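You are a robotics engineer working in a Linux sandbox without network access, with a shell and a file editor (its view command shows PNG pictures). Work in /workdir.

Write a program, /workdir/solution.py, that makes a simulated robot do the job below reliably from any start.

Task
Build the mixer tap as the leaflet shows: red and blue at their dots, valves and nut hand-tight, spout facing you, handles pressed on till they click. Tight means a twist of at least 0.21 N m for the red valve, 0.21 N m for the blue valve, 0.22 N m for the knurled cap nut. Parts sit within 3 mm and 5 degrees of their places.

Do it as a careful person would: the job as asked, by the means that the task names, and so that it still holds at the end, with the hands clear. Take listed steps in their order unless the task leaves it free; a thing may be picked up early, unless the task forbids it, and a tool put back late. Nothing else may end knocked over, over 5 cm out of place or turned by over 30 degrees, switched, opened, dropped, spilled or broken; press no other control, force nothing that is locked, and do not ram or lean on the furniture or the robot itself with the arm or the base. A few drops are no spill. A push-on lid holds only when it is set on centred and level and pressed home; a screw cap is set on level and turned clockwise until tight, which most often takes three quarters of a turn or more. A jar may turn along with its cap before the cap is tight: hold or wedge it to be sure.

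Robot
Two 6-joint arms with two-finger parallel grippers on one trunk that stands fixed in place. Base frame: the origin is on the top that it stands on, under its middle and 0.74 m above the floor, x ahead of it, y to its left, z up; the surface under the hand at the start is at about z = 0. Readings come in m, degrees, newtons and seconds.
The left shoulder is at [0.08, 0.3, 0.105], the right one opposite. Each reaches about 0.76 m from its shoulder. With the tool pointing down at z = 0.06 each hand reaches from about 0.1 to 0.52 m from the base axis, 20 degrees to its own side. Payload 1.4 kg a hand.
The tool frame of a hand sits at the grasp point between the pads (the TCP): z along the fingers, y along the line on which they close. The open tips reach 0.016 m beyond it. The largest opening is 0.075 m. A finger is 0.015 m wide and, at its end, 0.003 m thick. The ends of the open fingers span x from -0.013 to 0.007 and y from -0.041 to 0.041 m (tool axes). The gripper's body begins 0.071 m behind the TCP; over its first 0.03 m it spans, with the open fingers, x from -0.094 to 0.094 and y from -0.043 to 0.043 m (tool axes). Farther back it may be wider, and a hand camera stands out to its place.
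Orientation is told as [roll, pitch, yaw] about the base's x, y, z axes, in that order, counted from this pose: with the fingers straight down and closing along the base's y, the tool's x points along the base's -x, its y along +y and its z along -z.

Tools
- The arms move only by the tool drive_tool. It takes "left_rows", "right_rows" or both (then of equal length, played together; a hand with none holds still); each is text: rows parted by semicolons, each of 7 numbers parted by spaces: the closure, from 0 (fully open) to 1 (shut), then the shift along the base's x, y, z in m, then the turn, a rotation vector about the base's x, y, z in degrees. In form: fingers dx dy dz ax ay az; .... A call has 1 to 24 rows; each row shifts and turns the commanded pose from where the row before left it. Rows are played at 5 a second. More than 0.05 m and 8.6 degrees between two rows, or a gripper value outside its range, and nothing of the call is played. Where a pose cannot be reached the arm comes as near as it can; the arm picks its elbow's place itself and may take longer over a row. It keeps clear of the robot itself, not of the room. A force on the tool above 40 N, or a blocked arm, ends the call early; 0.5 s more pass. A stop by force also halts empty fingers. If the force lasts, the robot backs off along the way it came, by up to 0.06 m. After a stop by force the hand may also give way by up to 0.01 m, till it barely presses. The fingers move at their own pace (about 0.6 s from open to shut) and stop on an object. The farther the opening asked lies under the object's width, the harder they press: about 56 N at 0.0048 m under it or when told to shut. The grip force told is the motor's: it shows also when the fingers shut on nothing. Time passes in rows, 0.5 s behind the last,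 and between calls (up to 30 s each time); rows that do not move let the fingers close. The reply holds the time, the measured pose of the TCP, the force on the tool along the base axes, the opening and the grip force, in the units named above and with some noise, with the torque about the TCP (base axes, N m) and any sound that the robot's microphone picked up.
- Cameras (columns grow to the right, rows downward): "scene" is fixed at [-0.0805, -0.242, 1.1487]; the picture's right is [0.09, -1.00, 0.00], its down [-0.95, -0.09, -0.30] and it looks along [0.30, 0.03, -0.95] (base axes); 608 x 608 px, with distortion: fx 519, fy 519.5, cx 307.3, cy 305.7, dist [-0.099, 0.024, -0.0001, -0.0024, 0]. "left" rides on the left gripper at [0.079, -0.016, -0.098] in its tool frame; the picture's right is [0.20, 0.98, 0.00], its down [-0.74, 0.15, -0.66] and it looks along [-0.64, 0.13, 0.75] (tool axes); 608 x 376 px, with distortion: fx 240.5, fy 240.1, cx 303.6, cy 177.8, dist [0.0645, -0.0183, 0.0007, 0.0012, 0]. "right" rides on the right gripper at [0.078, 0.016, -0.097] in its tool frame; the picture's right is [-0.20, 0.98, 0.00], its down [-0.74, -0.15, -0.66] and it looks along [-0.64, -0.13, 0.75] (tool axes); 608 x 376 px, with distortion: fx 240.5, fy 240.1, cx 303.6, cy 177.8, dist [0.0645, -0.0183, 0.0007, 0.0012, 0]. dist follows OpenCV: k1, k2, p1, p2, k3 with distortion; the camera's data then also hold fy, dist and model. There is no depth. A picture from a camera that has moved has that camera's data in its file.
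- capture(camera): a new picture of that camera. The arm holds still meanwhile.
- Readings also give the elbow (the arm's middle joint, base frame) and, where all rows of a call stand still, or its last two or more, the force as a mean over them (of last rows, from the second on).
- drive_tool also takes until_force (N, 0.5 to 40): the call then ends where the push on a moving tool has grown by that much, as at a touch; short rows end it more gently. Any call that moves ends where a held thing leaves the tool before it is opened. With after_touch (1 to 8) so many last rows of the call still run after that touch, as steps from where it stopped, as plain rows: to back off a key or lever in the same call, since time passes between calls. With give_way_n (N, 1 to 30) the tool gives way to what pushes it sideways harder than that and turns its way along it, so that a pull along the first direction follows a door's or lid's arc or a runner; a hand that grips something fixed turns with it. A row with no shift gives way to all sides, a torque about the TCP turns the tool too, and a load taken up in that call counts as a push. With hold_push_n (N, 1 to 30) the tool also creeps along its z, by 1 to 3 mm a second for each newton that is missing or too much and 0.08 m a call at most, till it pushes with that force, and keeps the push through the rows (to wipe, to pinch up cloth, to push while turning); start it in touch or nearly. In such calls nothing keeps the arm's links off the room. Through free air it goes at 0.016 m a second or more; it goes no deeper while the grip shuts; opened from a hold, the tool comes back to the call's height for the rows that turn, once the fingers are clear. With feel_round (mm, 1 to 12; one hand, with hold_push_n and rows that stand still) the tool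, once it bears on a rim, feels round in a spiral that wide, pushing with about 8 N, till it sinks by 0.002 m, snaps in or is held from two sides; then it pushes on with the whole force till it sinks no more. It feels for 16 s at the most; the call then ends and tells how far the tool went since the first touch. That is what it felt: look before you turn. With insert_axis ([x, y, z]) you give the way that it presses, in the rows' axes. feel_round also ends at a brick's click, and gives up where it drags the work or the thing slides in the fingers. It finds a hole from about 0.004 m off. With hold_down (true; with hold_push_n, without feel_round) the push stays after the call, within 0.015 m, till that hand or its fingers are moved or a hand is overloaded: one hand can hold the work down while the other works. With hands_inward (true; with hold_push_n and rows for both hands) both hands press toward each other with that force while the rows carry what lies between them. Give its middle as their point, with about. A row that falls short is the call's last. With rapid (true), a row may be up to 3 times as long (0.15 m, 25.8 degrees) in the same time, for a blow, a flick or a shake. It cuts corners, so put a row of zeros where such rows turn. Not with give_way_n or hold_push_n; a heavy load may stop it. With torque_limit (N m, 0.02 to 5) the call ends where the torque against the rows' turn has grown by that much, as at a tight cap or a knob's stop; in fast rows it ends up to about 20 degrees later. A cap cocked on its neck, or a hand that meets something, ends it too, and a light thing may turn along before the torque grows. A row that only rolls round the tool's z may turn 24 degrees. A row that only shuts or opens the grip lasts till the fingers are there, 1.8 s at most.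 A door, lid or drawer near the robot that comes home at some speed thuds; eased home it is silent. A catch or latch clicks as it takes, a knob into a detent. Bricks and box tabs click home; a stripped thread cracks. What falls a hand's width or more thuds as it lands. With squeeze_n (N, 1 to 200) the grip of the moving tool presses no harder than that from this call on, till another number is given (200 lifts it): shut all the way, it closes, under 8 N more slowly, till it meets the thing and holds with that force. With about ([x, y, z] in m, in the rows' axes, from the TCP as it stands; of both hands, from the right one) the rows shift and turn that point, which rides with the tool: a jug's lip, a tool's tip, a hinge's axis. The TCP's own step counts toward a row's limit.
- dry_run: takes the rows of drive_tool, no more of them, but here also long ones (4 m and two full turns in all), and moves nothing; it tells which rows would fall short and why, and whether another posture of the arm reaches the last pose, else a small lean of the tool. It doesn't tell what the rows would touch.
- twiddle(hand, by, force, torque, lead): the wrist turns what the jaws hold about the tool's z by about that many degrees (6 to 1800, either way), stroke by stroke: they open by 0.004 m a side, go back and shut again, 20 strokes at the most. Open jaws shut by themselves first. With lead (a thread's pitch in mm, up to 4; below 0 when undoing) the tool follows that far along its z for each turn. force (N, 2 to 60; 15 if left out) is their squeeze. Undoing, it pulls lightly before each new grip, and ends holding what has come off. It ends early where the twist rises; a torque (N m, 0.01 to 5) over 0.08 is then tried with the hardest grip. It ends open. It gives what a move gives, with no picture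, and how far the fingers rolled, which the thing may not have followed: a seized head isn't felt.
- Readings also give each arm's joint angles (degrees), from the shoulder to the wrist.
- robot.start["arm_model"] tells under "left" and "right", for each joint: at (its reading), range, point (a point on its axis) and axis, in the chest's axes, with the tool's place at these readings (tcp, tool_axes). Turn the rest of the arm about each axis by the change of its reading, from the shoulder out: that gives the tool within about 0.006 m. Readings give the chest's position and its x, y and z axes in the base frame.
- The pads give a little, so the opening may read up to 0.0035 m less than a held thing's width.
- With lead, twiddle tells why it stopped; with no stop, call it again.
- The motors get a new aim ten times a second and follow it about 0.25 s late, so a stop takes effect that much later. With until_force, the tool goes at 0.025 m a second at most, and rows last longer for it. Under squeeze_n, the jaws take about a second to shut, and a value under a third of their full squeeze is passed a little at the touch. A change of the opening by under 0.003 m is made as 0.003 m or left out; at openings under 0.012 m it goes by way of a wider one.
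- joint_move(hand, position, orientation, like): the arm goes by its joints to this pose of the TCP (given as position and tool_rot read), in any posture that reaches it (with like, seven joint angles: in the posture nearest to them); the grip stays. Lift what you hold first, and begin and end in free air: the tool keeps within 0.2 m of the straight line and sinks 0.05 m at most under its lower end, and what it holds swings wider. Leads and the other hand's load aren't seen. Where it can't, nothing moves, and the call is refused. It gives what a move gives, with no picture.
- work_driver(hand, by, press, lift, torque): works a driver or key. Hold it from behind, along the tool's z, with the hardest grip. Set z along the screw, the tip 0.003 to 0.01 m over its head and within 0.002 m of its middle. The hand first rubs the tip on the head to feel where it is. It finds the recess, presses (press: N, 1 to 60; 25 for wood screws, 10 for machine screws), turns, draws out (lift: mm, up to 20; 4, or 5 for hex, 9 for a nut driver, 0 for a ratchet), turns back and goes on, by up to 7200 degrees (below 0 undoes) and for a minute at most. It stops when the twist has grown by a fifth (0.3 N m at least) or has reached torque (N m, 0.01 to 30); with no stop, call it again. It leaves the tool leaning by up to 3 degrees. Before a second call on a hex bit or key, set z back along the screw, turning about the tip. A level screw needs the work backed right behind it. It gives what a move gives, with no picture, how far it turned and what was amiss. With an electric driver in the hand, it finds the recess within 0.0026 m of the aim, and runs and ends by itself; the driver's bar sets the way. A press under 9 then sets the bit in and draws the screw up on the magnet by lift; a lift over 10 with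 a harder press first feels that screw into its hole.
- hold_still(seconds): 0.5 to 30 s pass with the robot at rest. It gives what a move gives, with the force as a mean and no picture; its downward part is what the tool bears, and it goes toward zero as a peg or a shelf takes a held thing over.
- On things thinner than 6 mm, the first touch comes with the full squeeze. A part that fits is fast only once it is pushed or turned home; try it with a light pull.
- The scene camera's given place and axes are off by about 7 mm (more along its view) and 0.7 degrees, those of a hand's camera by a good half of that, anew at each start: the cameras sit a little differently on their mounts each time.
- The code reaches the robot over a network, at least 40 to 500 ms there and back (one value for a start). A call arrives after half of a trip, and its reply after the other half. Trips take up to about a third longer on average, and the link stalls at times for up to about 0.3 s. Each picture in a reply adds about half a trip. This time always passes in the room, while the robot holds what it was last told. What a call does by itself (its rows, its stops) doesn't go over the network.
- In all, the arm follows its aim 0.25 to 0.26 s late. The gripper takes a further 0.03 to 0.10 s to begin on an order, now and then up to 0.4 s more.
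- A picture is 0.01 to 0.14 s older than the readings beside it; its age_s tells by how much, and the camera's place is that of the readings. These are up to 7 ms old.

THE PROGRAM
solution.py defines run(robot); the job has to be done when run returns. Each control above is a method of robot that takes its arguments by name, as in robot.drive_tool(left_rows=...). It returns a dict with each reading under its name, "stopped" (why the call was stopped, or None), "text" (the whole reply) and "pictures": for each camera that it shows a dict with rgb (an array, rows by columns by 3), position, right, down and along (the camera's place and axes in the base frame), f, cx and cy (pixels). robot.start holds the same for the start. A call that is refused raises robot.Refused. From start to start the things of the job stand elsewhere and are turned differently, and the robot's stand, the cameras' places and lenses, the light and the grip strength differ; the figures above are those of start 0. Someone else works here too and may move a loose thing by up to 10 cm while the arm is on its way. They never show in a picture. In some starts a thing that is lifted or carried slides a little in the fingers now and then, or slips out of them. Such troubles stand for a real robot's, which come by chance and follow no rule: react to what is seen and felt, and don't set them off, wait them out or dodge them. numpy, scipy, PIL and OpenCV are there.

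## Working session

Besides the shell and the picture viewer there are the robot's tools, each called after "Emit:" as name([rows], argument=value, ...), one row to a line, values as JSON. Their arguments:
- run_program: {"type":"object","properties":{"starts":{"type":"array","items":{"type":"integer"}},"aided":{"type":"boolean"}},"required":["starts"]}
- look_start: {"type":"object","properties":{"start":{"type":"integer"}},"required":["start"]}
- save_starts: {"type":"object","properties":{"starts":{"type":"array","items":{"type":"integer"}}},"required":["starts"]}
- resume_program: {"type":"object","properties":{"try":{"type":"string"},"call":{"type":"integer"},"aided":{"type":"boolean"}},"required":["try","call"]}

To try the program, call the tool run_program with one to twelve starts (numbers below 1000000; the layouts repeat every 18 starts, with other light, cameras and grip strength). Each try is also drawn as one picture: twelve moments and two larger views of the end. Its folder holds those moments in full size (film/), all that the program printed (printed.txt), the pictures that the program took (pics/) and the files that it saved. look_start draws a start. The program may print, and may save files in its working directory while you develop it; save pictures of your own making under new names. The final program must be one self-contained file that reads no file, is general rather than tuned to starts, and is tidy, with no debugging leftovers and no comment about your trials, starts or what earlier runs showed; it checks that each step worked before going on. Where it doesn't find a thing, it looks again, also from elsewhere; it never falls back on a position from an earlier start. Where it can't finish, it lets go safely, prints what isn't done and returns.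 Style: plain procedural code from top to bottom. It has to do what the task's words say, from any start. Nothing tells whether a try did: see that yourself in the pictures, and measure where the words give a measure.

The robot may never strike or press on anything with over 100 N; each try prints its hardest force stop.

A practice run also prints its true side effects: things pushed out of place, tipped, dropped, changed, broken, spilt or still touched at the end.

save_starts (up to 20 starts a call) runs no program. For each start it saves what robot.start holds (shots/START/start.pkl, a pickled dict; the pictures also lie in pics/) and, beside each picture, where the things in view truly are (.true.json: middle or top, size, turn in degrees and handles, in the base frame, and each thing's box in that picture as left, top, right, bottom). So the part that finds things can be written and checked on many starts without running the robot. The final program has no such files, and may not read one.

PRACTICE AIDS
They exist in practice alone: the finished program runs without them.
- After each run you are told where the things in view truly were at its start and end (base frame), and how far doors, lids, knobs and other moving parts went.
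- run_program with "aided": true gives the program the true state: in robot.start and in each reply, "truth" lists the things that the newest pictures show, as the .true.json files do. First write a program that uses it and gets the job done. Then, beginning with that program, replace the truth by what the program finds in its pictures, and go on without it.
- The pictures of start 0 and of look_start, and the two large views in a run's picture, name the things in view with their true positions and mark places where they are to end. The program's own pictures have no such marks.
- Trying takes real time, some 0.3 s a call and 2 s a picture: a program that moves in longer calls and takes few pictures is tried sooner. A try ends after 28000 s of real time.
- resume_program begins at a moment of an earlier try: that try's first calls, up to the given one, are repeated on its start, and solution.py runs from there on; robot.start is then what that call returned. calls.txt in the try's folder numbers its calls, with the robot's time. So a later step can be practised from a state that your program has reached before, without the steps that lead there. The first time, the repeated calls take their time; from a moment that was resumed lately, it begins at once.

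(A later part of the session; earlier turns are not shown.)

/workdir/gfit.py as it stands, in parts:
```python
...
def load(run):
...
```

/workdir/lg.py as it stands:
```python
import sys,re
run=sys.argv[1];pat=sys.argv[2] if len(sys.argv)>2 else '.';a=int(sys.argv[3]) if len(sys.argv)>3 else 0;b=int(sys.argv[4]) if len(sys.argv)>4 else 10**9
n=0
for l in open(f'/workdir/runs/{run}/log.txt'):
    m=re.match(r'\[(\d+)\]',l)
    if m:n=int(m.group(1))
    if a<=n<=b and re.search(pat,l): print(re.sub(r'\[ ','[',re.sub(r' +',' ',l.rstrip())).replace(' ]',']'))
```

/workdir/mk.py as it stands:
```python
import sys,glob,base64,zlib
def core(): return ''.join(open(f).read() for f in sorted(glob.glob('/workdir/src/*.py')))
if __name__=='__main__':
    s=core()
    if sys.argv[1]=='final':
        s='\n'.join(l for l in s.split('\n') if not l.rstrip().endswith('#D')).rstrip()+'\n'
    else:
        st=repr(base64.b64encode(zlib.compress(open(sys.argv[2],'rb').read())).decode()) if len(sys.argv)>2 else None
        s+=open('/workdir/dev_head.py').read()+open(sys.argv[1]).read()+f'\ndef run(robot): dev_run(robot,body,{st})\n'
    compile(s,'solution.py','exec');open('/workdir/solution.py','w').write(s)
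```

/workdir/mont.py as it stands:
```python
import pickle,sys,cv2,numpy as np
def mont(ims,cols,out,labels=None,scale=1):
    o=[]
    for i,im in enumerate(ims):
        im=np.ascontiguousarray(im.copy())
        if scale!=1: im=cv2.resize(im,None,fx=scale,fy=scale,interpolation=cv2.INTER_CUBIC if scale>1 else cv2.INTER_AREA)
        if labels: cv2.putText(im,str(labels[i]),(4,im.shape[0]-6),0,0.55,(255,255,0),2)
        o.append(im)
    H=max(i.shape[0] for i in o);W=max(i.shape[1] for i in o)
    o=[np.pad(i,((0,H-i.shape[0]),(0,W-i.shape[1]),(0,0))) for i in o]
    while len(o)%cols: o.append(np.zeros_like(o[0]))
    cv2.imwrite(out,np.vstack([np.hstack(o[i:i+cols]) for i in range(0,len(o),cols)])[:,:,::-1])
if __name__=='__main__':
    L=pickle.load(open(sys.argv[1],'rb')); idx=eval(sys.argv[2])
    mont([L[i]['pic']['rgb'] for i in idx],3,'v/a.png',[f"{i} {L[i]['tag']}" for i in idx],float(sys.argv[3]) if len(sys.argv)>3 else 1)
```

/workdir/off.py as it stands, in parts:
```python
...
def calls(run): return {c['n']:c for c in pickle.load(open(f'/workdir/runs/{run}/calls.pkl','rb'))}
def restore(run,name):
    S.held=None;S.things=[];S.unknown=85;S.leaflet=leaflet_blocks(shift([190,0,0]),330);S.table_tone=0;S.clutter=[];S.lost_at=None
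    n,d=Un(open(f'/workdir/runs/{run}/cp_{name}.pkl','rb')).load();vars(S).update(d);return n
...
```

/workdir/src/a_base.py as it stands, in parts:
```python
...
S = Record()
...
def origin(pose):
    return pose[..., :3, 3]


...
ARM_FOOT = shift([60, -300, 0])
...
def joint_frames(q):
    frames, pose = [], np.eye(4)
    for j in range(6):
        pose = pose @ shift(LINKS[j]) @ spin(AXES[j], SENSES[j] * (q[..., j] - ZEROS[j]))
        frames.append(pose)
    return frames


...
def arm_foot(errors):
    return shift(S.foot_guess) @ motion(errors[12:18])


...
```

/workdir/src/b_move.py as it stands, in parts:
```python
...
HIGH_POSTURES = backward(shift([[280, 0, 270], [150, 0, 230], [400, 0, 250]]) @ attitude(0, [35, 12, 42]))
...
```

Emit:
run_program(starts=[18,20,21,22,23,24,26,27,28,29,30,31], aided=true)

```text
start 18: the program ran to its end; ended at 320 s after 175 calls; force stops 0; side effects: none; picture: runs/025_start18/film.png
truly, at the start (base frame, m): black sealing washer middle [0.177, -0.08, 0.021], turned -90.0 degrees; valve shroud middle [0.466, -0.595, 0.023], turned -164.0 degrees; small white ring middle [0.312, -0.079, 0.02], turned -90.0 degrees; large white ring middle [0.377, -0.079, 0.02], turned -90.0 degrees; black sealing washer middle [0.177, -0.144, 0.021], turned -90.0 degrees; valve shroud middle [0.074, -0.463, 0.023], turned -50.0 degrees; small white ring middle [0.312, -0.143, 0.02], turned -90.0 degrees; large white ring middle [0.377, -0.143, 0.02], turned -90.0 degrees; swivel spout middle [0.473, -0.322, 0.045], turned -170.0 degrees; red valve middle [0.323, -0.198, 0.016], turned 157.0 degrees; red-capped handle middle [0.351, -0.595, 0.014], turned -111.0 degrees; blue valve middle [0.256, -0.206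, 0.016], turned -8.0 degrees; blue-capped handle middle [0.215, -0.669, 0.014], turned 140.0 degrees; knurled cap nut middle [0.258, -0.518, 0.011], turned 77.0 degrees; juicer stand middle [0.348, 0.275, 0.058], turned -90.0 degrees; orange sealing ring middle [0.478, 0.315, 0.02], turned -90.0 degrees
truly, at the end (base frame, m): black sealing washer middle [0.348, -0.274, 0.084], turned -170.0 degrees; valve shroud middle [0.466, -0.595, 0.023], turned -164.0 degrees; small white ring middle [0.312, -0.079, 0.02], turned -90.0 degrees; large white ring middle [0.377, -0.079, 0.02], turned -90.0 degrees; black sealing washer middle [0.348, -0.426, 0.084], turned 151.0 degrees; valve shroud middle [0.074, -0.463, 0.023], turned -50.0 degrees; small white ring middle [0.312, -0.143, 0.02], turned -90.0 degrees; large white ring middle [0.377, -0.143, 0.02], turned -90.0 degrees; swivel spout middle [0.473, -0.322, 0.045], turned -170.0 degrees; red valve middle [0.232, -0.592, 0.015], turned -75.0 degrees; red-capped handle middle [0.351, -0.595, 0.014], turned -111.0 degrees; blue valve middle [0.256, -0.206, 0.016], turned -8.0 degrees; blue-capped handle middle [0.215, -0.669, 0.014], turned 140.0 degrees; knurled cap nut middle [0.258, -0.518, 0.011], turned 77.0 degrees; juicer stand middle [0.348, 0.275, 0.058], turned -90.0 degrees; steel strainer middle [0.238, 0.435, 0.031], turned -90.0 degrees
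Trouble: the arm was stopped on its way
Trouble: the arm was stopped on its way
Trouble: the arm was stopped on its way
Trouble: the arm was stopped on its way
Trouble: the arm was stopped on its way
Trouble: a part slipped out of the fingers
Trouble: the arm was stopped on its way
Trouble: the arm was stopped on its way
Traceback (most recent call last):
  File "solution.py", line 1896, in dev_run
    try: body(spy)
         ~~~~^^^^^
  File "solution.py", line 1926, in body
    persist(fit_part,job);S.done+=1;checkpoint('s%d'%S.done)
    ~~~~~~~^^^^^^^^^^^^^^
  File "solution.py", line 1837, in persist
    raise Failed("it went wrong too often")
<run_path>.Failed: it went wrong too often

calls 175 real 688 cpu 83

start 20: the program ran to its end; ended at 1065 s after 809 calls; force stops 0; side effects: mx board is still touched; picture: runs/025_start20/film.png
truly, at the start (base frame, m): black sealing washer middle [0.264, 0.015, 0.021], turned -90.0 degrees; valve shroud middle [0.27, -0.444, 0.023], turned 35.0 degrees; small white ring middle [0.399, 0.015, 0.02], turned -90.0 degrees; large white ring middle [0.464, 0.015, 0.02], turned -90.0 degrees; black sealing washer middle [0.264, -0.049, 0.021], turned -90.0 degrees; valve shroud middle [0.427, -0.479, 0.023], turned 150.0 degrees; small white ring middle [0.399, -0.049, 0.02], turned -90.0 degrees; large white ring middle [0.464, -0.049, 0.02], turned -90.0 degrees; swivel spout middle [0.459, -0.318, 0.045], turned 167.0 degrees; red valve middle [0.345, -0.021, 0.026], turned 138.0 degrees; red-capped handle middle [0.182, -0.413, 0.014], turned 89.0 degrees; blue valve middle [0.274, -0.098, 0.016], turned -76.0 degrees; blue-capped handle middle [0.347, -0.552, 0.014], turned 76.0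 degrees; knurled cap nut middle [0.087, -0.434, 0.011], turned 7.0 degrees; juicer stand middle [0.348, 0.375, 0.058], turned -90.0 degrees; white thrust washer middle [0.478, 0.34, 0.02], turned -90.0 degrees
truly, at the end (base frame, m): valve shroud middle [0.348, -0.173, 0.086], turned 104.0 degrees; small white ring middle [0.12, -0.041, 0.036], turned -56.0 degrees; valve shroud middle [0.349, -0.326, 0.086], turned 111.0 degrees; small white ring middle [0.348, -0.174, 0.112], turned -93.0 degrees; large white ring middle [0.235, -0.006, 0.056], turned -50.0 degrees; swivel spout middle [0.459, -0.318, 0.045], turned 167.0 degrees; red valve middle [0.348, -0.174, 0.101], turned 106.0 degrees; red-capped handle middle [0.182, -0.413, 0.014], turned 89.0 degrees; blue valve middle [0.348, -0.326, 0.101], turned 165.0 degrees; blue-capped handle middle [0.347, -0.552, 0.014], turned 76.0 degrees; knurled cap nut middle [0.087, -0.434, 0.011], turned 7.0 degrees; grey parts board middle [0.139, -0.042, 0.035], turned -50.0 degrees; pip sieve middle [0.258, 0.095, 0.009], turned -104.0 degrees; juicer stand middle [0.348, 0.375, 0.058], turned -90.0 degrees; brown auger middle [0.253, 0.19, 0.048], turned -90.0 degrees; white thrust washer middle [0.478, 0.34, 0.02], turned -90.0 degrees
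Trouble: the shroud did not go into its place
Trouble: the small ring sits badly in the fingers
Trouble: the small ring is no longer where it was
Trouble: the small ring is no longer where it was
Trouble: the small ring is no longer where it was
Trouble: the small ring sits badly in the fingers
Trouble: the small ring sits badly in the fingers
Trouble: the small ring sits badly in the fingers
Trouble: the small ring sits badly in the fingers
Traceback (most recent call last):
  File "solution.py", line 1896, in dev_run
    try: body(spy)
         ~~~~^^^^^
  File "solution.py", line 1926, in body
    persist(fit_part,job);S.done+=1;checkpoint('s%d'%S.done)
    ~~~~~~~^^^^^^^^^^^^^^
  File "solution.py", line 1837, in persist
    raise Failed("it went wrong too often")
<run_path>.Failed: it went wrong too often

calls 809 real 1668 cpu 107

start 21: the program ran to its end; ended at 1473 s after 924 calls; force stops 0; side effects: none; picture: runs/025_start21/film.png
truly, at the start (base frame, m): black sealing washer middle [0.242, 0.116, 0.021], turned -91.0 degrees; valve shroud middle [0.316, -0.382, 0.023], turned 13.0 degrees; small white ring middle [0.377, 0.114, 0.02], turned -91.0 degrees; large white ring middle [0.442, 0.113, 0.02], turned -91.0 degrees; black sealing washer middle [0.241, 0.052, 0.021], turned -91.0 degrees; valve shroud middle [0.18, -0.416, 0.023], turned 66.0 degrees; small white ring middle [0.376, 0.05, 0.02], turned -91.0 degrees; large white ring middle [0.441, 0.049, 0.02], turned -91.0 degrees; swivel spout middle [0.448, -0.2, 0.045], turned -176.0 degrees; red valve middle [0.309, 0.115, 0.041], turned -91.0 degrees; red-capped handle middle [0.235, -0.188, 0.014], turned 89.0 degrees; blue valve middle [0.429, -0.025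, 0.016], turned -161.0 degrees; blue-capped handle middle [0.452, -0.427, 0.014], turned 50.0 degrees; knurled cap nut middle [0.211, -0.35, 0.011], turned 90.0 degrees; clear juice cup middle [0.368, 0.285, 0.026], turned -90.0 degrees; crank middle [0.478, 0.329, 0.039], turned -90.0 degrees
truly, at the end (base frame, m): valve shroud middle [0.348, -0.075, 0.086], turned 64.0 degrees; small white ring middle [0.348, -0.225, 0.112], turned -113.0 degrees; large white ring middle [0.349, -0.15, 0.116], turned -117.0 degrees; valve shroud middle [0.349, -0.226, 0.086], turned 154.0 degrees; small white ring middle [0.348, -0.074, 0.112], turned -90.0 degrees; large white ring middle [0.348, -0.15, 0.065], turned -103.0 degrees; swivel spout middle [0.293, -0.151, 0.103], turned -89.0 degrees; red-capped handle middle [0.348, -0.074, 0.128], turned 29.0 degrees; blue-capped handle middle [0.348, -0.226, 0.128], turned 99.0 degrees; knurled cap nut middle [0.348, -0.15, 0.129], turned 155.0 degrees; juicer stand middle [0.348, 0.475, 0.058], turned -90.0 degrees; clear juice cup middle [0.368, 0.285, 0.026], turned -90.0 degrees; brown auger middle [0.253, 0.29, 0.048], turned -90.0 degrees; crank middle [0.478, 0.329, 0.039], turned -90.0 degrees; white thrust washer middle [0.478, 0.44, 0.02], turned -90.0 degrees; blue draining board middle [0.478, 0.4, 0.014], turned -90.0 degrees
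Trouble: the small ring is no longer where it was
Trouble: the large ring is no longer where it was
Traceback (most recent call last):
  File "solution.py", line 1896, in dev_run
    try: body(spy)
         ~~~~^^^^^
  File "solution.py", line 1927, in body
    park();print('all done')
    ~~~~^^
  File "solution.py", line 1860, in park
    travel(HIGH_POSTURES[1])
    ~~~~~~^^^^^^^^^^^^^^^^^^
  File "solution.py", line 329, in travel
    raise Failed("the arm was stopped on its way")
<run_path>.Failed: the arm was stopped on its way

calls 924 real 2065 cpu 110

start 22: the program ran to its end; ended at 1322 s after 984 calls; force stops 3, the hardest at 57 N; side effects: none; picture: runs/025_start22/film.png
truly, at the start (base frame, m): black sealing washer middle [0.26, 0.122, 0.021], turned -91.0 degrees; valve shroud middle [0.176, -0.354, 0.023], turned 92.0 degrees; small white ring middle [0.395, 0.119, 0.02], turned -91.0 degrees; large white ring middle [0.46, 0.117, 0.02], turned -91.0 degrees; black sealing washer middle [0.259, 0.058, 0.021], turned -91.0 degrees; valve shroud middle [0.258, -0.364, 0.023], turned -134.0 degrees; small white ring middle [0.394, 0.055, 0.02], turned -91.0 degrees; large white ring middle [0.459, 0.053, 0.02], turned -91.0 degrees; swivel spout middle [0.458, -0.244, 0.045], turned -178.0 degrees; red valve middle [0.327, 0.12, 0.041], turned -91.0 degrees; red-capped handle middle [0.273, -0.222, 0.014], turned 36.0 degrees; blue valve middle [0.431, -0.025, 0.016], turned -160.0 degrees; blue-capped handle middle [0.348, -0.344, 0.014], turned 144.0 degrees; knurled cap nut middle [0.255, -0.135, 0.011], turned 129.0 degrees; clear juice cup middle [0.368, 0.285, 0.026], turned -90.0 degrees; crank middle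 [0.478, 0.329, 0.039], turned -90.0 degrees
truly, at the end (base frame, m): valve shroud middle [0.348, -0.225, 0.086], turned 170.0 degrees; small white ring middle [0.348, -0.226, 0.112], turned -122.0 degrees; large white ring middle [0.349, -0.15, 0.116], turned -128.0 degrees; valve shroud middle [0.348, -0.074, 0.086], turned -74.0 degrees; small white ring middle [0.348, -0.075, 0.112], turned -102.0 degrees; large white ring middle [0.348, -0.15, 0.065], turned -103.0 degrees; swivel spout middle [0.293, -0.149, 0.103], turned -91.0 degrees; red-capped handle middle [0.348, -0.074, 0.128], turned 45.0 degrees; blue-capped handle middle [0.348, -0.226, 0.128], turned -170.0 degrees; knurled cap nut middle [0.348, -0.15, 0.129], turned 53.0 degrees; clear juice cup middle [0.368, 0.285, 0.026], turned -90.0 degrees; juicer stand middle [0.348, 0.475, 0.058], turned -90.0 degrees; brown auger middle [0.253, 0.29, 0.048], turned -90.0 degrees; crank middle [0.478, 0.329, 0.039], turned -90.0 degrees; white thrust washer middle [0.478, 0.44, 0.02], turned -90.0 degrees; blue draining board middle [0.478, 0.4, 0.014], turned -90.0 degrees
Traceback (most recent call last):
  File "solution.py", line 1896, in dev_run
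    try: body(spy)
         ~~~~^^^^^
  File "solution.py", line 1927, in body
    park();print('all done')
    ~~~~^^
  File "solution.py", line 1860, in park
    travel(HIGH_POSTURES[1])
    ~~~~~~^^^^^^^^^^^^^^^^^^
  File "solution.py", line 329, in travel
    raise Failed("the arm was stopped on its way")
<run_path>.Failed: the arm was stopped on its way

calls 984 real 2017 cpu 116

start 23: the program ran to its end; ended at 1221 s after 754 calls; force stops 0; side effects: mx glide1 is still touched; picture: runs/025_start23/film.png
truly, at the start (base frame, m): black sealing washer middle [0.258, 0.022, 0.021], turned -90.0 degrees; valve shroud middle [0.278, -0.28, 0.023], turned -153.0 degrees; small white ring middle [0.393, 0.022, 0.02], turned -90.0 degrees; large white ring middle [0.458, 0.022, 0.02], turned -90.0 degrees; black sealing washer middle [0.258, -0.042, 0.021], turned -90.0 degrees; valve shroud middle [0.189, -0.559, 0.023], turned -125.0 degrees; small white ring middle [0.393, -0.042, 0.02], turned -90.0 degrees; large white ring middle [0.458, -0.042, 0.02], turned -90.0 degrees; swivel spout middle [0.464, -0.339, 0.045], turned -171.0 degrees; red valve middle [0.313, 0.07, 0.016], turned 91.0 degrees; red-capped handle middle [0.261, -0.403, 0.014], turned 79.0 degrees; blue valve middle [0.362, -0.097, 0.016], turned -20.0 degrees; blue-capped handle middle [0.268, -0.483, 0.014], turned 106.0 degrees; knurled cap nut middle [0.113, -0.495, 0.011], turned -124.0 degrees; juicer stand middle [0.348, 0.375, 0.058], turned -90.0 degrees; white thrust washer middle [0.478, 0.34, 0.02], turned -90.0 degrees
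truly, at the end (base frame, m): valve shroud middle [0.342, -0.177, 0.11], turned -121.0 degrees; small white ring middle [0.394, 0.023, 0.02], turned -89.0 degrees; large white ring middle [0.46, 0.023, 0.02], turned -90.0 degrees; black sealing washer middle [0.348, -0.326, 0.084], turned 15.0 degrees; valve shroud middle [0.189, -0.559, 0.023], turned -125.0 degrees; small white ring middle [0.394, -0.04, 0.02], turned -91.0 degrees; large white ring middle [0.461, -0.04, 0.023], turned -51.0 degrees; swivel spout middle [0.464, -0.339, 0.045], turned -171.0 degrees; blue valve middle [0.348, -0.326, 0.101], turned -150.0 degrees; blue-capped handle middle [0.268, -0.483, 0.014], turned 106.0 degrees; knurled cap nut middle [0.113, -0.495, 0.011], turned -124.0 degrees; grey parts board middle [0.36, -0.008, 0.011], turned -90.0 degrees; green pusher middle [0.478, 0.095, 0.016], turned -90.0 degrees; green pulp cup middle [0.368, 0.098, 0.026], turned -90.0 degrees; juicer stand middle [0.348, 0.375, 0.058], turned -90.0 degrees; pip sieve middle [0.253, 0.098, 0.009], turned -90.0 degrees
Trouble: the shroud does not sit in its place
Trouble: a part slipped out of the fingers
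Trouble: the shroud was not found
Trouble: the shroud was not found
Trouble: the shroud was not found
Trouble: the shroud was not found
Trouble: the shroud is no longer where it was
Trouble: a part slipped out of the fingers
Traceback (most recent call last):
  File "solution.py", line 1896, in dev_run
    try: body(spy)
         ~~~~^^^^^
  File "solution.py", line 1926, in body
    persist(fit_part,job);S.done+=1;checkpoint('s%d'%S.done)
    ~~~~~~~^^^^^^^^^^^^^^
  File "solution.py", line 1837, in persist
    raise Failed("it went wrong too often")
<run_path>.Failed: it went wrong too often

calls 754 real 1647 cpu 129

start 24: the program ran to its end; ended at 271 s after 180 calls; force stops 0; side effects: none; picture: runs/025_start24/film.png
truly, at the start (base frame, m): black sealing washer middle [0.258, 0.022, 0.021], turned -90.0 degrees; valve shroud middle [0.222, -0.406, 0.023], turned -24.0 degrees; small white ring middle [0.393, 0.022, 0.02], turned -90.0 degrees; large white ring middle [0.458, 0.022, 0.02], turned -90.0 degrees; black sealing washer middle [0.258, -0.042, 0.021], turned -90.0 degrees; valve shroud middle [0.237, -0.184, 0.023], turned 123.0 degrees; small white ring middle [0.393, -0.042, 0.02], turned -90.0 degrees; large white ring middle [0.458, -0.042, 0.02], turned -90.0 degrees; swivel spout middle [0.48, -0.305, 0.045], turned -177.0 degrees; red valve middle [0.322, -0.099, 0.016], turned -34.0 degrees; red-capped handle middle [0.34, -0.445, 0.014], turned -132.0 degrees; blue valve middle [0.429, -0.119, 0.016], turned 150.0 degrees; blue-capped handle middle [0.152, -0.514, 0.014], turned -52.0 degrees; knurled cap nut middle [0.151, -0.365, 0.011], turned -101.0 degrees; juicer stand middle [0.348, 0.375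, 0.058], turned -90.0 degrees; white thrust washer middle [0.478, 0.34, 0.02], turned -90.0 degrees
truly, at the end (base frame, m): black sealing washer middle [0.35, -0.174, 0.086], turned -145.0 degrees; valve shroud middle [0.222, -0.406, 0.023], turned -24.0 degrees; small white ring middle [0.393, 0.022, 0.02], turned -90.0 degrees; large white ring middle [0.458, 0.022, 0.02], turned -90.0 degrees; black sealing washer middle [0.347, -0.326, 0.084], turned -169.0 degrees; valve shroud middle [0.237, -0.184, 0.023], turned 123.0 degrees; small white ring middle [0.393, -0.042, 0.02], turned -90.0 degrees; large white ring middle [0.458, -0.042, 0.02], turned -90.0 degrees; swivel spout middle [0.48, -0.305, 0.045], turned -177.0 degrees; red valve middle [0.127, -0.17, 0.016], turned 67.0 degrees; red-capped handle middle [0.34, -0.445, 0.014], turned -132.0 degrees; blue valve middle [0.15, 0.006, 0.015], turned -16.0 degrees; knurled cap nut middle [0.151, -0.365, 0.011], turned -101.0 degrees; juicer stand middle [0.348, 0.375, 0.058], turned -90.0 degrees; grey spout rest middle [0.48, -0.296, 0.023], turned -87.0 degrees; white thrust washer middle [0.478, 0.34, 0.02], turned -90.0 degrees
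Trouble: no clear way for the arm
Trouble: no clear way for the arm
Trouble: no clear way for the arm
Trouble: no clear way for the arm
Trouble: no clear way for the arm
Trouble: no clear way for the arm
Trouble: no clear way for the arm
Trouble: no clear way for the arm
Traceback (most recent call last):
  File "solution.py", line 1896, in dev_run
    try: body(spy)
         ~~~~^^^^^
  File "solution.py", line 1926, in body
    persist(fit_part,job);S.done+=1;checkpoint('s%d'%S.done)
    ~~~~~~~^^^^^^^^^^^^^^
  File "solution.py", line 1837, in persist
    raise Failed("it went wrong too often")
<run_path>.Failed: it went wrong too often

calls 180 real 691 cpu 93

start 26: the program ran to its end; ended at 855 s after 662 calls; force stops 0; side effects: mx glide0 is still touched; picture: runs/025_start26/film.png
truly, at the start (base frame, m): black sealing washer middle [0.258, 0.122, 0.021], turned -90.0 degrees; valve shroud middle [0.187, -0.341, 0.023], turned -73.0 degrees; small white ring middle [0.393, 0.122, 0.02], turned -90.0 degrees; large white ring middle [0.458, 0.122, 0.02], turned -90.0 degrees; black sealing washer middle [0.258, 0.058, 0.021], turned -90.0 degrees; valve shroud middle [0.441, -0.382, 0.023], turned 28.0 degrees; small white ring middle [0.393, 0.058, 0.02], turned -90.0 degrees; large white ring middle [0.458, 0.058, 0.02], turned -90.0 degrees; swivel spout middle [0.448, -0.215, 0.045], turned 174.0 degrees; red valve middle [0.325, 0.122, 0.041], turned -90.0 degrees; red-capped handle middle [0.289, -0.343, 0.014], turned 24.0 degrees; blue valve middle [0.365, -0.004, 0.016], turned 2.0 degrees; blue-capped handle middle [0.288, -0.448, 0.014], turned 27.0 degrees; knurled cap nut middle [0.237, -0.259, 0.011],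 turned -135.0 degrees; clear juice cup middle [0.368, 0.285, 0.026], turned -90.0 degrees; crank middle [0.478, 0.329, 0.039], turned -90.0 degrees
truly, at the end (base frame, m): valve shroud middle [0.348, -0.226, 0.086], turned -1.0 degrees; small white ring middle [0.348, -0.225, 0.112], turned -130.0 degrees; large white ring middle [0.346, -0.15, 0.166], turned -111.0 degrees; valve shroud middle [0.348, -0.073, 0.086], turned 70.0 degrees; small white ring middle [0.348, -0.074, 0.112], turned -89.0 degrees; large white ring middle [0.349, -0.15, 0.065], turned -122.0 degrees; swivel spout middle [0.293, -0.149, 0.102], turned -91.0 degrees; red valve middle [0.348, -0.074, 0.101], turned -127.0 degrees; red-capped handle middle [0.289, -0.343, 0.014], turned 24.0 degrees; blue valve middle [0.348, -0.226, 0.101], turned -135.0 degrees; knurled cap nut middle [0.237, -0.259, 0.011], turned -135.0 degrees; grey spout rest middle [0.449, -0.205, 0.023], turned -96.0 degrees; clear juice cup middle [0.368, 0.285, 0.026], turned -90.0 degrees; juicer stand middle [0.348, 0.475, 0.058], turned -90.0 degrees; brown auger middle [0.253, 0.29, 0.048], turned -90.0 degrees; crank middle [0.478, 0.329, 0.039], turned -90.0 degrees
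Trouble: the large ring did not go into its place
Trouble: there is no place to put the large ring down
Trouble: there is no place to put the large ring down
Trouble: there is no place to put the large ring down
Trouble: there is no place to put the large ring down
Trouble: there is no place to put the large ring down
Trouble: there is no place to put the large ring down
Trouble: there is no place to put the large ring down
Traceback (most recent call last):
  File "solution.py", line 1896, in dev_run
    try: body(spy)
         ~~~~^^^^^
  File "solution.py", line 1926, in body
    persist(fit_part,job);S.done+=1;checkpoint('s%d'%S.done)
    ~~~~~~~^^^^^^^^^^^^^^
  File "solution.py", line 1837, in persist
    raise Failed("it went wrong too often")
<run_path>.Failed: it went wrong too often

calls 662 real 1382 cpu 89

start 27: the program ran to its end; ended at 205 s after 72 calls; force stops 0; side effects: none; picture: runs/025_start27/film.png
truly, at the start (base frame, m): black sealing washer middle [0.214, 0.164, 0.021], turned -88.0 degrees; valve shroud middle [0.176, -0.259, 0.023], turned 141.0 degrees; small white ring middle [0.349, 0.168, 0.02], turned -88.0 degrees; large white ring middle [0.413, 0.17, 0.02], turned -88.0 degrees; black sealing washer middle [0.216, 0.1, 0.021], turned -88.0 degrees; valve shroud middle [0.426, -0.314, 0.023], turned 57.0 degrees; small white ring middle [0.35, 0.104, 0.02], turned -88.0 degrees; large white ring middle [0.415, 0.106, 0.02], turned -88.0 degrees; swivel spout middle [0.418, -0.123, 0.045], turned 177.0 degrees; red valve middle [0.3, 0.12, 0.025], turned 87.0 degrees; red-capped handle middle [0.348, -0.303, 0.014], turned 106.0 degrees; blue valve middle [0.331, 0.059, 0.016], turned -123.0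 degrees; blue-capped handle middle [0.251, -0.379, 0.014], turned -167.0 degrees; knurled cap nut middle [0.205, -0.132, 0.011], turned -93.0 degrees; crank middle [0.428, 0.379, 0.039], turned -90.0 degrees; green pusher middle [0.428, 0.245, 0.016], turned -90.0 degrees
truly, at the end (base frame, m): black sealing washer middle [0.214, 0.164, 0.021], turned -88.0 degrees; valve shroud middle [0.176, -0.259, 0.023], turned 141.0 degrees; small white ring middle [0.349, 0.168, 0.02], turned -88.0 degrees; large white ring middle [0.413, 0.17, 0.02], turned -88.0 degrees; black sealing washer middle [0.216, 0.1, 0.021], turned -88.0 degrees; valve shroud middle [0.426, -0.314, 0.023], turned 57.0 degrees; small white ring middle [0.35, 0.104, 0.02], turned -88.0 degrees; large white ring middle [0.415, 0.106, 0.02], turned -88.0 degrees; swivel spout middle [0.418, -0.123, 0.045], turned 177.0 degrees; red valve middle [0.3, 0.12, 0.025], turned 87.0 degrees; red-capped handle middle [0.348, -0.303, 0.014], turned 106.0 degrees; blue valve middle [0.331, 0.059, 0.016], turned -123.0 degrees; blue-capped handle middle [0.251, -0.379, 0.014], turned -167.0 degrees; knurled cap nut middle [0.205, -0.132, 0.011], turned -93.0 degrees; crank middle [0.428, 0.379, 0.039], turned -90.0 degrees; clear juice cup middle [0.318, 0.335, 0.026], turned -90.0 degrees
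Trouble: no clear way for the arm
Trouble: no clear way for the arm
Trouble: no clear way for the arm
Trouble: no clear way for the arm
Trouble: no clear way for the arm
Trouble: no clear way for the arm
Trouble: no clear way for the arm
Trouble: no clear way for the arm
Traceback (most recent call last):
  File "solution.py", line 1896, in dev_run
    try: body(spy)
         ~~~~^^^^^
  File "solution.py", line 1923, in body
    if not hasattr(S,'done'): persist(prepare);S.done=0;checkpoint('prep')
                              ~~~~~~~^^^^^^^^^
  File "solution.py", line 1837, in persist
    raise Failed("it went wrong too often")
<run_path>.Failed: it went wrong too often

calls 72 real 654 cpu 139

start 28: the program ran to its end; ended at 1699 s after 983 calls; force stops 0; side effects: none; picture: runs/025_start28/film.png
truly, at the start (base frame, m): black sealing washer middle [0.258, 0.122, 0.021], turned -90.0 degrees; valve shroud middle [0.338, -0.402, 0.023], turned 112.0 degrees; small white ring middle [0.393, 0.122, 0.02], turned -90.0 degrees; large white ring middle [0.458, 0.122, 0.02], turned -90.0 degrees; black sealing washer middle [0.258, 0.058, 0.021], turned -90.0 degrees; valve shroud middle [0.6, -0.45, 0.023], turned 4.0 degrees; small white ring middle [0.393, 0.058, 0.02], turned -90.0 degrees; large white ring middle [0.458, 0.058, 0.02], turned -90.0 degrees; swivel spout middle [0.451, -0.2, 0.045], turned 174.0 degrees; red valve middle [0.325, 0.122, 0.041], turned -90.0 degrees; red-capped handle middle [0.241, -0.209, 0.014], turned -99.0 degrees; blue valve middle [0.416, -0.017, 0.016], turned -116.0 degrees; blue-capped handle middle [0.436, -0.407, 0.014], turned -138.0 degrees; clear juice cup middle [0.368, 0.285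, 0.026], turned -90.0 degrees; crank middle [0.478, 0.329, 0.039], turned -90.0 degrees; green pulp cup middle [0.368, 0.198, 0.026], turned -90.0 degrees
truly, at the end (base frame, m): valve shroud middle [0.348, -0.074, 0.086], turned 174.0 degrees; small white ring middle [0.347, -0.226, 0.112], turned -146.0 degrees; large white ring middle [0.349, -0.15, 0.116], turned -116.0 degrees; valve shroud middle [0.347, -0.226, 0.086], turned 53.0 degrees; small white ring middle [0.348, -0.074, 0.112], turned -101.0 degrees; large white ring middle [0.348, -0.15, 0.065], turned -113.0 degrees; swivel spout middle [0.293, -0.149, 0.103], turned -92.0 degrees; red-capped handle middle [0.348, -0.074, 0.128], turned -140.0 degrees; blue-capped handle middle [0.348, -0.226, 0.128], turned -71.0 degrees; knurled cap nut middle [0.348, -0.15, 0.129], turned 75.0 degrees; juicer stand middle [0.348, 0.475, 0.058], turned -90.0 degrees; clear juice cup middle [0.368, 0.285, 0.026], turned -90.0 degrees; brown auger middle [0.253, 0.29, 0.048], turned -90.0 degrees; crank middle [0.478, 0.329, 0.039], turned -90.0 degrees; white thrust washer middle [0.478, 0.44, 0.02], turned -90.0 degrees; blue draining board middle [0.478, 0.4, 0.014], turned -90.0 degrees
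Trouble: the small ring is no longer where it was
Trouble: the large ring is no longer where it was
Traceback (most recent call last):
  File "solution.py", line 1896, in dev_run
    try: body(spy)
         ~~~~^^^^^
  File "solution.py", line 1927, in body
    park();print('all done')
    ~~~~^^
  File "solution.py", line 1860, in park
    travel(HIGH_POSTURES[1])
    ~~~~~~^^^^^^^^^^^^^^^^^^
  File "solution.py", line 329, in travel
    raise Failed("the arm was stopped on its way")
<run_path>.Failed: the arm was stopped on its way

calls 983 real 2579 cpu 119

start 29: the program ran to its end; ended at 1561 s after 1124 calls; force stops 0; side effects: none; picture: runs/025_start29/film.png
truly, at the start (base frame, m): black sealing washer middle [0.258, 0.172, 0.021], turned -90.0 degrees; valve shroud middle [0.488, -0.227, 0.023], turned 12.0 degrees; small white ring middle [0.393, 0.172, 0.02], turned -90.0 degrees; large white ring middle [0.458, 0.172, 0.02], turned -90.0 degrees; black sealing washer middle [0.258, 0.108, 0.021], turned -90.0 degrees; valve shroud middle [0.229, -0.153, 0.023], turned 99.0 degrees; small white ring middle [0.393, 0.108, 0.02], turned -90.0 degrees; large white ring middle [0.458, 0.108, 0.02], turned -90.0 degrees; swivel spout middle [0.459, -0.065, 0.045], turned -166.0 degrees; red valve middle [0.354, 0.176, 0.025], turned 46.0 degrees; red-capped handle middle [0.331, -0.324, 0.014], turned -51.0 degrees; blue valve middle [0.345, 0.058, 0.015], turned 64.0 degrees; blue-capped handle middle [0.236, -0.331, 0.014], turned 176.0 degrees; knurled cap nut middle [0.115, -0.131, 0.011], turned -57.0 degrees; clear juice cup middle [0.368, 0.335, 0.026], turned -90.0 degrees; green pulp cup middle [0.368, 0.248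, 0.026], turned -90.0 degrees
truly, at the end (base frame, m): valve shroud middle [0.348, -0.023, 0.086], turned 38.0 degrees; small white ring middle [0.348, -0.176, 0.112], turned -120.0 degrees; large white ring middle [0.349, -0.1, 0.116], turned -125.0 degrees; valve shroud middle [0.347, -0.176, 0.086], turned 98.0 degrees; small white ring middle [0.348, -0.024, 0.112], turned -101.0 degrees; large white ring middle [0.348, -0.1, 0.065], turned -92.0 degrees; swivel spout middle [0.294, -0.099, 0.103], turned -92.0 degrees; red valve middle [0.348, -0.024, 0.101], turned -156.0 degrees; red-capped handle middle [0.348, -0.024, 0.128], turned 39.0 degrees; blue-capped handle middle [0.348, -0.176, 0.128], turned -73.0 degrees; knurled cap nut middle [0.348, -0.1, 0.129], turned -70.0 degrees; clear juice cup middle [0.368, 0.335, 0.026], turned -90.0 degrees; brown auger middle [0.253, 0.34, 0.048], turned -90.0 degrees; crank middle [0.478, 0.379, 0.039], turned -90.0 degrees; green pulp cup middle [0.368, 0.248, 0.026], turned -90.0 degrees; juicer stand middle [0.348, 0.525, 0.058], turned -90.0 degrees
Trouble: a part slipped out of the fingers
Trouble: a part slipped out of the fingers
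Trouble: a part slipped out of the fingers
Trouble: the small ring is no longer where it was
Trouble: the small ring is no longer where it was
Trouble: the large ring is no longer where it was
Trouble: the large ring is no longer where it was
Trouble: the large ring is no longer where it was
Traceback (most recent call last):
  File "solution.py", line 1896, in dev_run
    try: body(spy)
         ~~~~^^^^^
  File "solution.py", line 1927, in body
    park();print('all done')
    ~~~~^^
  File "solution.py", line 1860, in park
    travel(HIGH_POSTURES[1])
    ~~~~~~^^^^^^^^^^^^^^^^^^
  File "solution.py", line 329, in travel
    raise Failed("the arm was stopped on its way")
<run_path>.Failed: the arm was stopped on its way

calls 1124 real 2369 cpu 158

start 30: the program ran to its end; ended at 412 s after 227 calls; force stops 0; side effects: mx valve1 is still touched; picture: runs/025_start30/film.png
truly, at the start (base frame, m): black sealing washer middle [0.208, 0.172, 0.021], turned -90.0 degrees; valve shroud middle [0.178, 0.004, 0.023], turned -151.0 degrees; small white ring middle [0.343, 0.172, 0.02], turned -90.0 degrees; large white ring middle [0.408, 0.172, 0.02], turned -90.0 degrees; black sealing washer middle [0.208, 0.108, 0.021], turned -90.0 degrees; valve shroud middle [0.373, -0.285, 0.023], turned 164.0 degrees; small white ring middle [0.343, 0.108, 0.02], turned -90.0 degrees; large white ring middle [0.408, 0.108, 0.02], turned -90.0 degrees; swivel spout middle [0.409, -0.111, 0.045], turned -176.0 degrees; red valve middle [0.275, 0.172, 0.041], turned -90.0 degrees; red-capped handle middle [0.16, -0.141, 0.014], turned 6.0 degrees; blue valve middle [0.353, 0.049, 0.016], turned -172.0 degrees; blue-capped handle middle [0.293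, -0.338, 0.014], turned -126.0 degrees; knurled cap nut middle [0.173, -0.321, 0.011], turned 120.0 degrees; crank middle [0.428, 0.379, 0.039], turned -90.0 degrees; green pusher middle [0.428, 0.245, 0.016], turned -90.0 degrees
truly, at the end (base frame, m): black sealing washer middle [0.208, 0.172, 0.021], turned -90.0 degrees; valve shroud middle [0.178, 0.004, 0.023], turned -151.0 degrees; small white ring middle [0.343, 0.172, 0.02], turned -90.0 degrees; large white ring middle [0.408, 0.172, 0.02], turned -90.0 degrees; black sealing washer middle [0.208, 0.108, 0.021], turned -90.0 degrees; valve shroud middle [0.373, -0.285, 0.023], turned 164.0 degrees; small white ring middle [0.343, 0.108, 0.02], turned -90.0 degrees; large white ring middle [0.408, 0.108, 0.02], turned -90.0 degrees; swivel spout middle [0.409, -0.111, 0.045], turned -176.0 degrees; red valve middle [0.275, 0.172, 0.041], turned -90.0 degrees; red-capped handle middle [0.16, -0.141, 0.014], turned 6.0 degrees; blue valve middle [0.241, -0.346, 0.208], turned 71.0 degrees; blue-capped handle middle [0.293, -0.338, 0.014], turned -126.0 degrees; knurled cap nut middle [0.173, -0.321, 0.011], turned 120.0 degrees; crank middle [0.428, 0.379, 0.039], turned -90.0 degrees; clear juice cup middle [0.318, 0.335, 0.026], turned -90.0 degrees
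Trouble: the arm was stopped on its way
Trouble: the arm was stopped on its way
Trouble: the arm was stopped on its way
Trouble: the arm was stopped on its way
Trouble: the arm was stopped on its way
Trouble: the arm was stopped on its way
Trouble: the arm was stopped on its way
Trouble: the arm was stopped on its way
Traceback (most recent call last):
  File "solution.py", line 1896, in dev_run
    try: body(spy)
         ~~~~^^^^^
  File "solution.py", line 1923, in body
    if not hasattr(S,'done'): persist(prepare);S.done=0;checkpoint('prep')
                              ~~~~~~~^^^^^^^^^
  File "solution.py", line 1837, in persist
    raise Failed("it went wrong too often")
<run_path>.Failed: it went wrong too often

calls 227 real 942 cpu 204

start 31: the program ran to its end; ended at 234 s after 146 calls; force stops 0; side effects: mx valve0 is still touched; picture: runs/025_start31/film.png
truly, at the start (base frame, m): black sealing washer middle [0.258, 0.022, 0.021], turned -90.0 degrees; valve shroud middle [0.247, -0.206, 0.023], turned -130.0 degrees; small white ring middle [0.393, 0.022, 0.02], turned -90.0 degrees; large white ring middle [0.458, 0.022, 0.02], turned -90.0 degrees; black sealing washer middle [0.258, -0.042, 0.021], turned -90.0 degrees; valve shroud middle [0.145, -0.5, 0.023], turned -85.0 degrees; small white ring middle [0.393, -0.042, 0.02], turned -90.0 degrees; large white ring middle [0.458, -0.042, 0.02], turned -90.0 degrees; swivel spout middle [0.442, -0.255, 0.045], turned 176.0 degrees; red valve middle [0.325, 0.022, 0.041], turned -90.0 degrees; red-capped handle middle [0.478, -0.488, 0.014], turned 13.0 degrees; blue valve middle [0.354, -0.094, 0.017], turned 158.0 degrees; blue-capped handle middle [0.372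, -0.535, 0.014], turned -9.0 degrees; knurled cap nut middle [0.35, -0.469, 0.011], turned -175.0 degrees; juicer stand middle [0.348, 0.375, 0.058], turned -90.0 degrees; white thrust washer middle [0.478, 0.34, 0.02], turned -90.0 degrees
truly, at the end (base frame, m): black sealing washer middle [0.347, -0.326, 0.084], turned -170.0 degrees; valve shroud middle [0.247, -0.206, 0.023], turned -130.0 degrees; small white ring middle [0.393, 0.022, 0.02], turned -90.0 degrees; large white ring middle [0.458, 0.022, 0.02], turned -90.0 degrees; black sealing washer middle [0.348, -0.174, 0.084], turned -119.0 degrees; valve shroud middle [0.145, -0.5, 0.023], turned -85.0 degrees; small white ring middle [0.393, -0.042, 0.02], turned -90.0 degrees; large white ring middle [0.458, -0.042, 0.02], turned -90.0 degrees; swivel spout middle [0.442, -0.255, 0.045], turned 176.0 degrees; red valve middle [0.149, 0.014, 0.051], turned -55.0 degrees; red-capped handle middle [0.478, -0.488, 0.014], turned 13.0 degrees; blue valve middle [0.205, -0.393, 0.015], turned 164.0 degrees; blue-capped handle middle [0.372, -0.535, 0.014], turned -9.0 degrees; knurled cap nut middle [0.35, -0.469, 0.011], turned -175.0 degrees; pip sieve middle [0.253, 0.098, 0.009], turned -90.0 degrees; juicer stand middle [0.348, 0.375, 0.058], turned -90.0 degrees
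Trouble: the red valve sits badly in the fingers
Trouble: the red valve sits badly in the fingers
Trouble: the red valve sits badly in the fingers
Trouble: the red valve sits badly in the fingers
Trouble: the red valve sits badly in the fingers
Trouble: the red valve sits badly in the fingers
Trouble: the red valve sits badly in the fingers
Trouble: the red valve sits badly in the fingers
Traceback (most recent call last):
  File "solution.py", line 1896, in dev_run
    try: body(spy)
         ~~~~^^^^^
  File "solution.py", line 1926, in body
    persist(fit_part,job);S.done+=1;checkpoint('s%d'%S.done)
    ~~~~~~~^^^^^^^^^^^^^^
  File "solution.py", line 1837, in persist
    raise Failed("it went wrong too often")
<run_path>.Failed: it went wrong too often

calls 146 real 645 cpu 85
```

```bash
cd /workdir; ls runs | tail -14
```

```text
024_start4
025_start18
025_start20
025_start21
025_start22
025_start23
025_start24
025_start26
025_start27
025_start28
025_start29
025_start30
025_start31
LAY
```

```bash
cd /workdir; for s in 18 30 21 22; do echo == $s; python lg.py 025_start$s 'stopped|take ' 0 3000 | cut -c1-330 | tail -n 30 | awk '/stopped/&&!/TROUBLE/{n++; if(n>2) next} /TROUBLE/{next} 1' | tail -5; done; for s in 24 27; do echo == $s; python lg.py 025_start$s 'take |TROUBLE' 0 3000 | cut -c1-200 | tail -n 4;  done
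```

```text
== 18
[140] take red valve lean 55 cost 6.13 (26, 30, 5) 5.5 [-82.98 22.44 115.27 47.26 57.45 77.5]
[144] take red valve lean 55 cost 6.13 (26, 30, 5) 5.5 [-82.98 22.44 115.27 47.26 57.45 77.5]
[148] take red valve lean 55 cost 6.13 (26, 30, 5) 5.5 [-82.98 22.44 115.27 47.26 57.45 77.5]
[168] take red valve lean 55 cost 6.23 (26, 30, 5) 5.5 [-82.31 23.01 115.08 46.42 56.4 78.56]
[172] take red valve lean 55 cost 6.23 (26, 30, 5) 5.5 [-82.31 23.01 115.08 46.42 56.4 78.56]
== 30
[124] take blue valve lean 100 cost 7.58 (26, 30, 5) 5.5 [-14.72 16.62 108.02 42.35 88.16 -0.68]
[146] take blue valve lean 100 cost 7.49 (26, 30, 5) 5.5 [-14.62 16.47 108.16 42.18 88.19 -0.49]
[170] take blue valve lean 100 cost 7.52 (26, 30, 5) 5.5 [-14.61 16.71 107.81 42.3 88.21 -0.39]
[191] take blue valve lean 100 cost 7.6 (26, 30, 5) 5.5 [-14.65 16.76 107.18 42.93 88.19 -0.49]
[213] take blue valve lean 100 cost 7.75 (26, 30, 5) 5.5 [-14.73 16.92 107.52 42.57 88.23 -0.25]
== 21
[613] take large ring lean 35 cost 4.03 (2, 37, 3.5) 5.5 [46.52 46.4 64.27 35.55 87.56 -1.68]
[629] take large ring lean 35 cost 4.12 (2, 37, 3.5) 5.5 [46.62 46.71 63.54 36.43 87.75 -1.8]
[656] take nut lean 15 cost 3.6 (10, 35, 5.5) 5.5 [-18.63 -27.55 149.01 45.38 97.28 31.79]
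[826] take red handle lean 45 cost 5.46 (21, 50, 6) 5.5 [5.68 -18.68 148.04 43.08 44.71 -77.05]
[879] take blue handle lean 30 cost 2.97 (21, 50, 6) 5.5 [-15.27 18.49 107.98 26.01 102.03 23.47]
== 22
[573] take spout lean 20 cost 2.24 (34, 35.5, 12) 5.5 [2.76 25.42 90.4 54.91 109.35 63.04]
[621] take large ring lean 40 cost 4.29 (2, 37, 3.5) 5.5 [45.46 45.54 68.63 26.66 86.82 -1.27]
[651] take nut lean 15 cost 2.71 (10, 35, 5.5) 5.5 [72.71 6.95 120.8 37.77 89.59 1.74]
[832] take red handle lean 45 cost 6.09 (21, 50, 6) 5.5 [9.86 -38.66 161.35 15.91 72.8 -14.9]
[940] take blue handle lean 20 cost 1.6 (21, 50, 6) 5.5 [-7.54 1.42 125.98 35.57 98.98 28.3]
== 24
[177] take red valve lean 40 cost 5.44 (26, 30, 5) 5.5 [119.06 7.65 143.77 65.13 123.18 -33.88]
[178] TROUBLE no clear way for the arm
[179] take red valve lean 40 cost 5.44 (26, 30, 5) 5.5 [119.06 7.65 143.77 65.13 123.18 -33.88]
[180] TROUBLE no clear way for the arm
== 27
[69] take red valve lean -65 cost 9.91 (26, 30, 5) 5.5 [63.86 46.01 60.69 62.22 114.14 63.69]
[70] TROUBLE no clear way for the arm
[71] take red valve lean -65 cost 9.91 (26, 30, 5) 5.5 [63.86 46.01 60.69 62.22 114.14 63.69]
[72] TROUBLE no clear way for the arm
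```

```bash
cd /workdir; cat lg.py; for s in 18 30 21; do echo == $s; grep -a '^\[[0-9]*\] stopped' runs/025_start$s/log.txt | cut -c1-400 | sed -n '1,2p;$p'; done; python - <<'E'
import pickle
for s,rng in ((18,(128,133)),(30,(82,88))):
    C={c['n']:c for c in pickle.load(open(f'/workdir/runs/025_start{s}/calls.pkl','rb'))}
    k=[n for n,c in C.items() if 'out of reach' in c['reply'].get('text','') or c['reply'].get('stopped')]
    print(s,k[:12]);c=C[k[0]];print(c['reply']['text'][:1500]);print(C[k[0]-1]['reply'].get('right_joint angles'),len(c['kw']['right_rows'].split(';')))
E
```

```text
import sys,re
run=sys.argv[1];pat=sys.argv[2] if len(sys.argv)>2 else '.';a=int(sys.argv[3]) if len(sys.argv)>3 else 0;b=int(sys.argv[4]) if len(sys.argv)>4 else 10**9
n=0
for l in open(f'/workdir/runs/{run}/log.txt'):
    m=re.match(r'\[(\d+)\]',l)
    if m:n=int(m.group(1))
    if a<=n<=b and re.search(pat,l): print(re.sub(r'\[ ','[',re.sub(r' +',' ',l.rstrip())).replace(' ]',']'))
== 18
[130] stopped stopped in row 23 (right hand): the arm was blocked; the commanded pose is now the measured one []
[131] stopped stopped in row 4 (right hand): the arm was blocked; the commanded pose is now the measured one []
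[175] stopped stopped in row 4 (right hand): the arm was blocked (forearm on something outside); the commanded pose is now the measured one []
== 30
[67] stopped None ['right hand out of reach, approached as far as the arm can: row 11 (row 11: joint 4 at its end (1 is at the shoulder); short by 0.018 m and 1.0 degrees)']
[68] stopped None ['right hand out of reach, approached as far as the arm can: row 1 (row 1: joint 4 at its end (1 is at the shoulder); short by 0.008 m and 0.0 degrees)']
[227] stopped None ['right hand out of reach, approached as far as the arm can: row 1 (row 1: joint 4 at its end (1 is at the shoulder); short by 0.018 m and 0.0 degrees)']
== 21
[233] stopped stopped in row 4 (right hand): the torque grew by the amount asked; the commanded pose is now the measured one []
[351] stopped stopped in row 4 (right hand): the torque grew by the amount asked; the commanded pose is now the measured one []
[924] stopped None ['right hand out of reach, approached as far as the arm can: row 1 (row 1: joint 4 at its end (1 is at the shoulder); short by 0.019 m and 2.0 degrees)']
18 [130, 131, 134, 135, 138, 139, 142, 143, 146, 147, 150, 153]
t: 249.6
left_position: [0.3463, 0.3736, 0.2198]
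left_tool_rot: [-0.5, -27.2, 15.5]
left_force: [0.5, -0.4, 0.3]
left_moment: [-0.01, 0.02, 0.04]
left_opening: 0.075
left_gripper_force: 0.1
left_joint angles: [-14.6, -6.9, 0.0, 90.6, 69.1, 90.0, 0.9]
left_elbow: [0.0481, 0.2972, 0.3669]
right_position: [0.2597, -0.5643, 0.1113]
right_tool_rot: [13.3, 18.5, -135.7]
right_force: [0.5, 1.1, 1.2]
right_moment: [-0.02, 0.04, 0.01]
right_opening: 0.0414
right_gripper_force: 0.1
right_joint angles: [-70.6, 9.8, 0.0, 103.2, 62.1, 67.9, 68.2]
right_elbow: [0.082, -0.361, 0.365]
right joints allow a turn about the tool's z of: [40.0, -200.0]
the right forearm leant on something, up to 30 N
chest position: [-0.0001, 0.0002, 0.105]
chest axes: [[1.0, 0.0, 0.0], [0.0, 1.0, 0.0], [0.0, 0.0, 1.0]]
stops so far: 1
stopped in row 23 (right hand): the arm was blocked; the commanded pose is now the measured one
[-23.3, 11.3, 0.0, 95.5, 65.0, 92.2, 3.9] 24
30 [67, 68, 90, 91, 92, 112, 113, 114, 135, 136, 159, 160]
t: 129.7
left_position: [0.3465, 0.3744, 0.2188]
left_tool_rot: [-0.6, -27.0, 15.1]
left_force: [0.0, 0.1, 0.0]
left_moment: [0.01, 0.0, -0.02]
left_opening: 0.075
left_gripper_force: 0.0
left_joint angles: [-14.8, -6.7, 0.0, 90.7, 69.1, 89.5, 0.2]
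left_elbow: [0.0491, 0.2971, 0.3668]
right_position: [0.1987, -0.115, 0.226]
right_tool_rot: [9.4, -8.3, 7.3]
right_force: [0.2, 0.4, -0.2]
right_moment: [0.02, 0.02, -0.02]
right_opening: 0.0295
right_gripper_force: 55.4
right_joint angles: [44.8, -8.5, 0.0, 88.6, 87.6, 87.6, 37.2]
right_elbow: [0.0471, -0.313, 0.3659]
right hand out of reach, approached as far as the arm can: row 11 (row 11: joint 4 at its end (1 is at the shoulder); short by 0.018 m and 1.0 degrees)
right joints allow a turn about the tool's z of: [80.0, -170.0]
chest position: [-0.0, -0.0001, 0.1048]
chest axes: [[1.0, 0.0, 0.0], [0.0, 1.0, 0.0], [0.0, 0.0, 1.0]]
None 24
```

```bash
cd /workdir; ls runs/025_start18 runs/025_start18/film; python - <<'E'
exec(open('off.py').read())
print(HIGH_POSTURES)
restore('025_start18','det');C=calls('025_start18')
for n in (130,131,134,150,153,175):
    r=C[n]['reply'];q=np.delete(r['right_joint angles'],2);F=joint_frames(q)
    print(n,q,[origin(ARM_FOOT@f).round() for f in F[2:5]],[l for l in r['text'].split('\n') if 'leant' in l])
print(origin(arm_foot(S.errors)))
E
```

```text
runs/025_start18:
calls.pkl
calls.txt
cp_cal.pkl
cp_det.pkl
cp_prep.pkl
cp_s1.pkl
cp_s2.pkl
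film
film.png
kept.pkl
log.txt
pics
printed.txt
solution.py

runs/025_start18/film:
00_0s.png
01_18s.png
02_37s.png
03_51s.png
04_69s.png
05_87s.png
06_139s.png
07_172s.png
08_204s.png
09_230s.png
10_271s.png
11_320s.png
[[  0.   -12.74  85.6   72.14  90.     0.  ]
 [  0.   -21.52  95.95  93.57  90.     0.  ]
 [  0.     3.5   79.49  55.02  90.     0.  ]]
130 [-70.6   9.8 103.2  62.1  67.9  68.2] [array([  82., -361.,  365.]), array([ 164., -596.,  325.]), array([ 166., -602.,  251.])] ['the right forearm leant on something, up to 30 N']
131 [-71.    9.6 104.3  60.7  64.4  71.6] [array([  81., -361.,  365.]), array([ 162., -595.,  321.]), array([ 164., -602.,  247.])] ['the right forearm leant on something, up to 28 N']
134 [-72.1   9.6 105.8  59.7  61.6  73.8] [array([  80., -361.,  365.]), array([ 156., -596.,  314.]), array([ 158., -602.,  241.])] ['the right forearm leant on something, up to 41 N']
150 [-76.9  10.4 109.1  60.8  57.6  77.5] [array([  75., -366.,  365.]), array([ 130., -602.,  296.]), array([ 130., -602.,  222.])] ['the right forearm leant on something, up to 36 N']
153 [-77.4  10.5 108.8  61.8  57.7  77.6] [array([  75., -366.,  365.]), array([ 128., -604.,  297.]), array([ 128., -602.,  223.])] ['the right forearm leant on something, up to 42 N']
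175 [-74.8  12.3 109.3  61.6  57.7  75.9] [array([  80., -374.,  363.]), array([ 143., -605.,  286.]), array([ 142., -601.,  212.])] ['the right forearm leant on something, up to 31 N']
[-284.22   47.49   -2.43]
```

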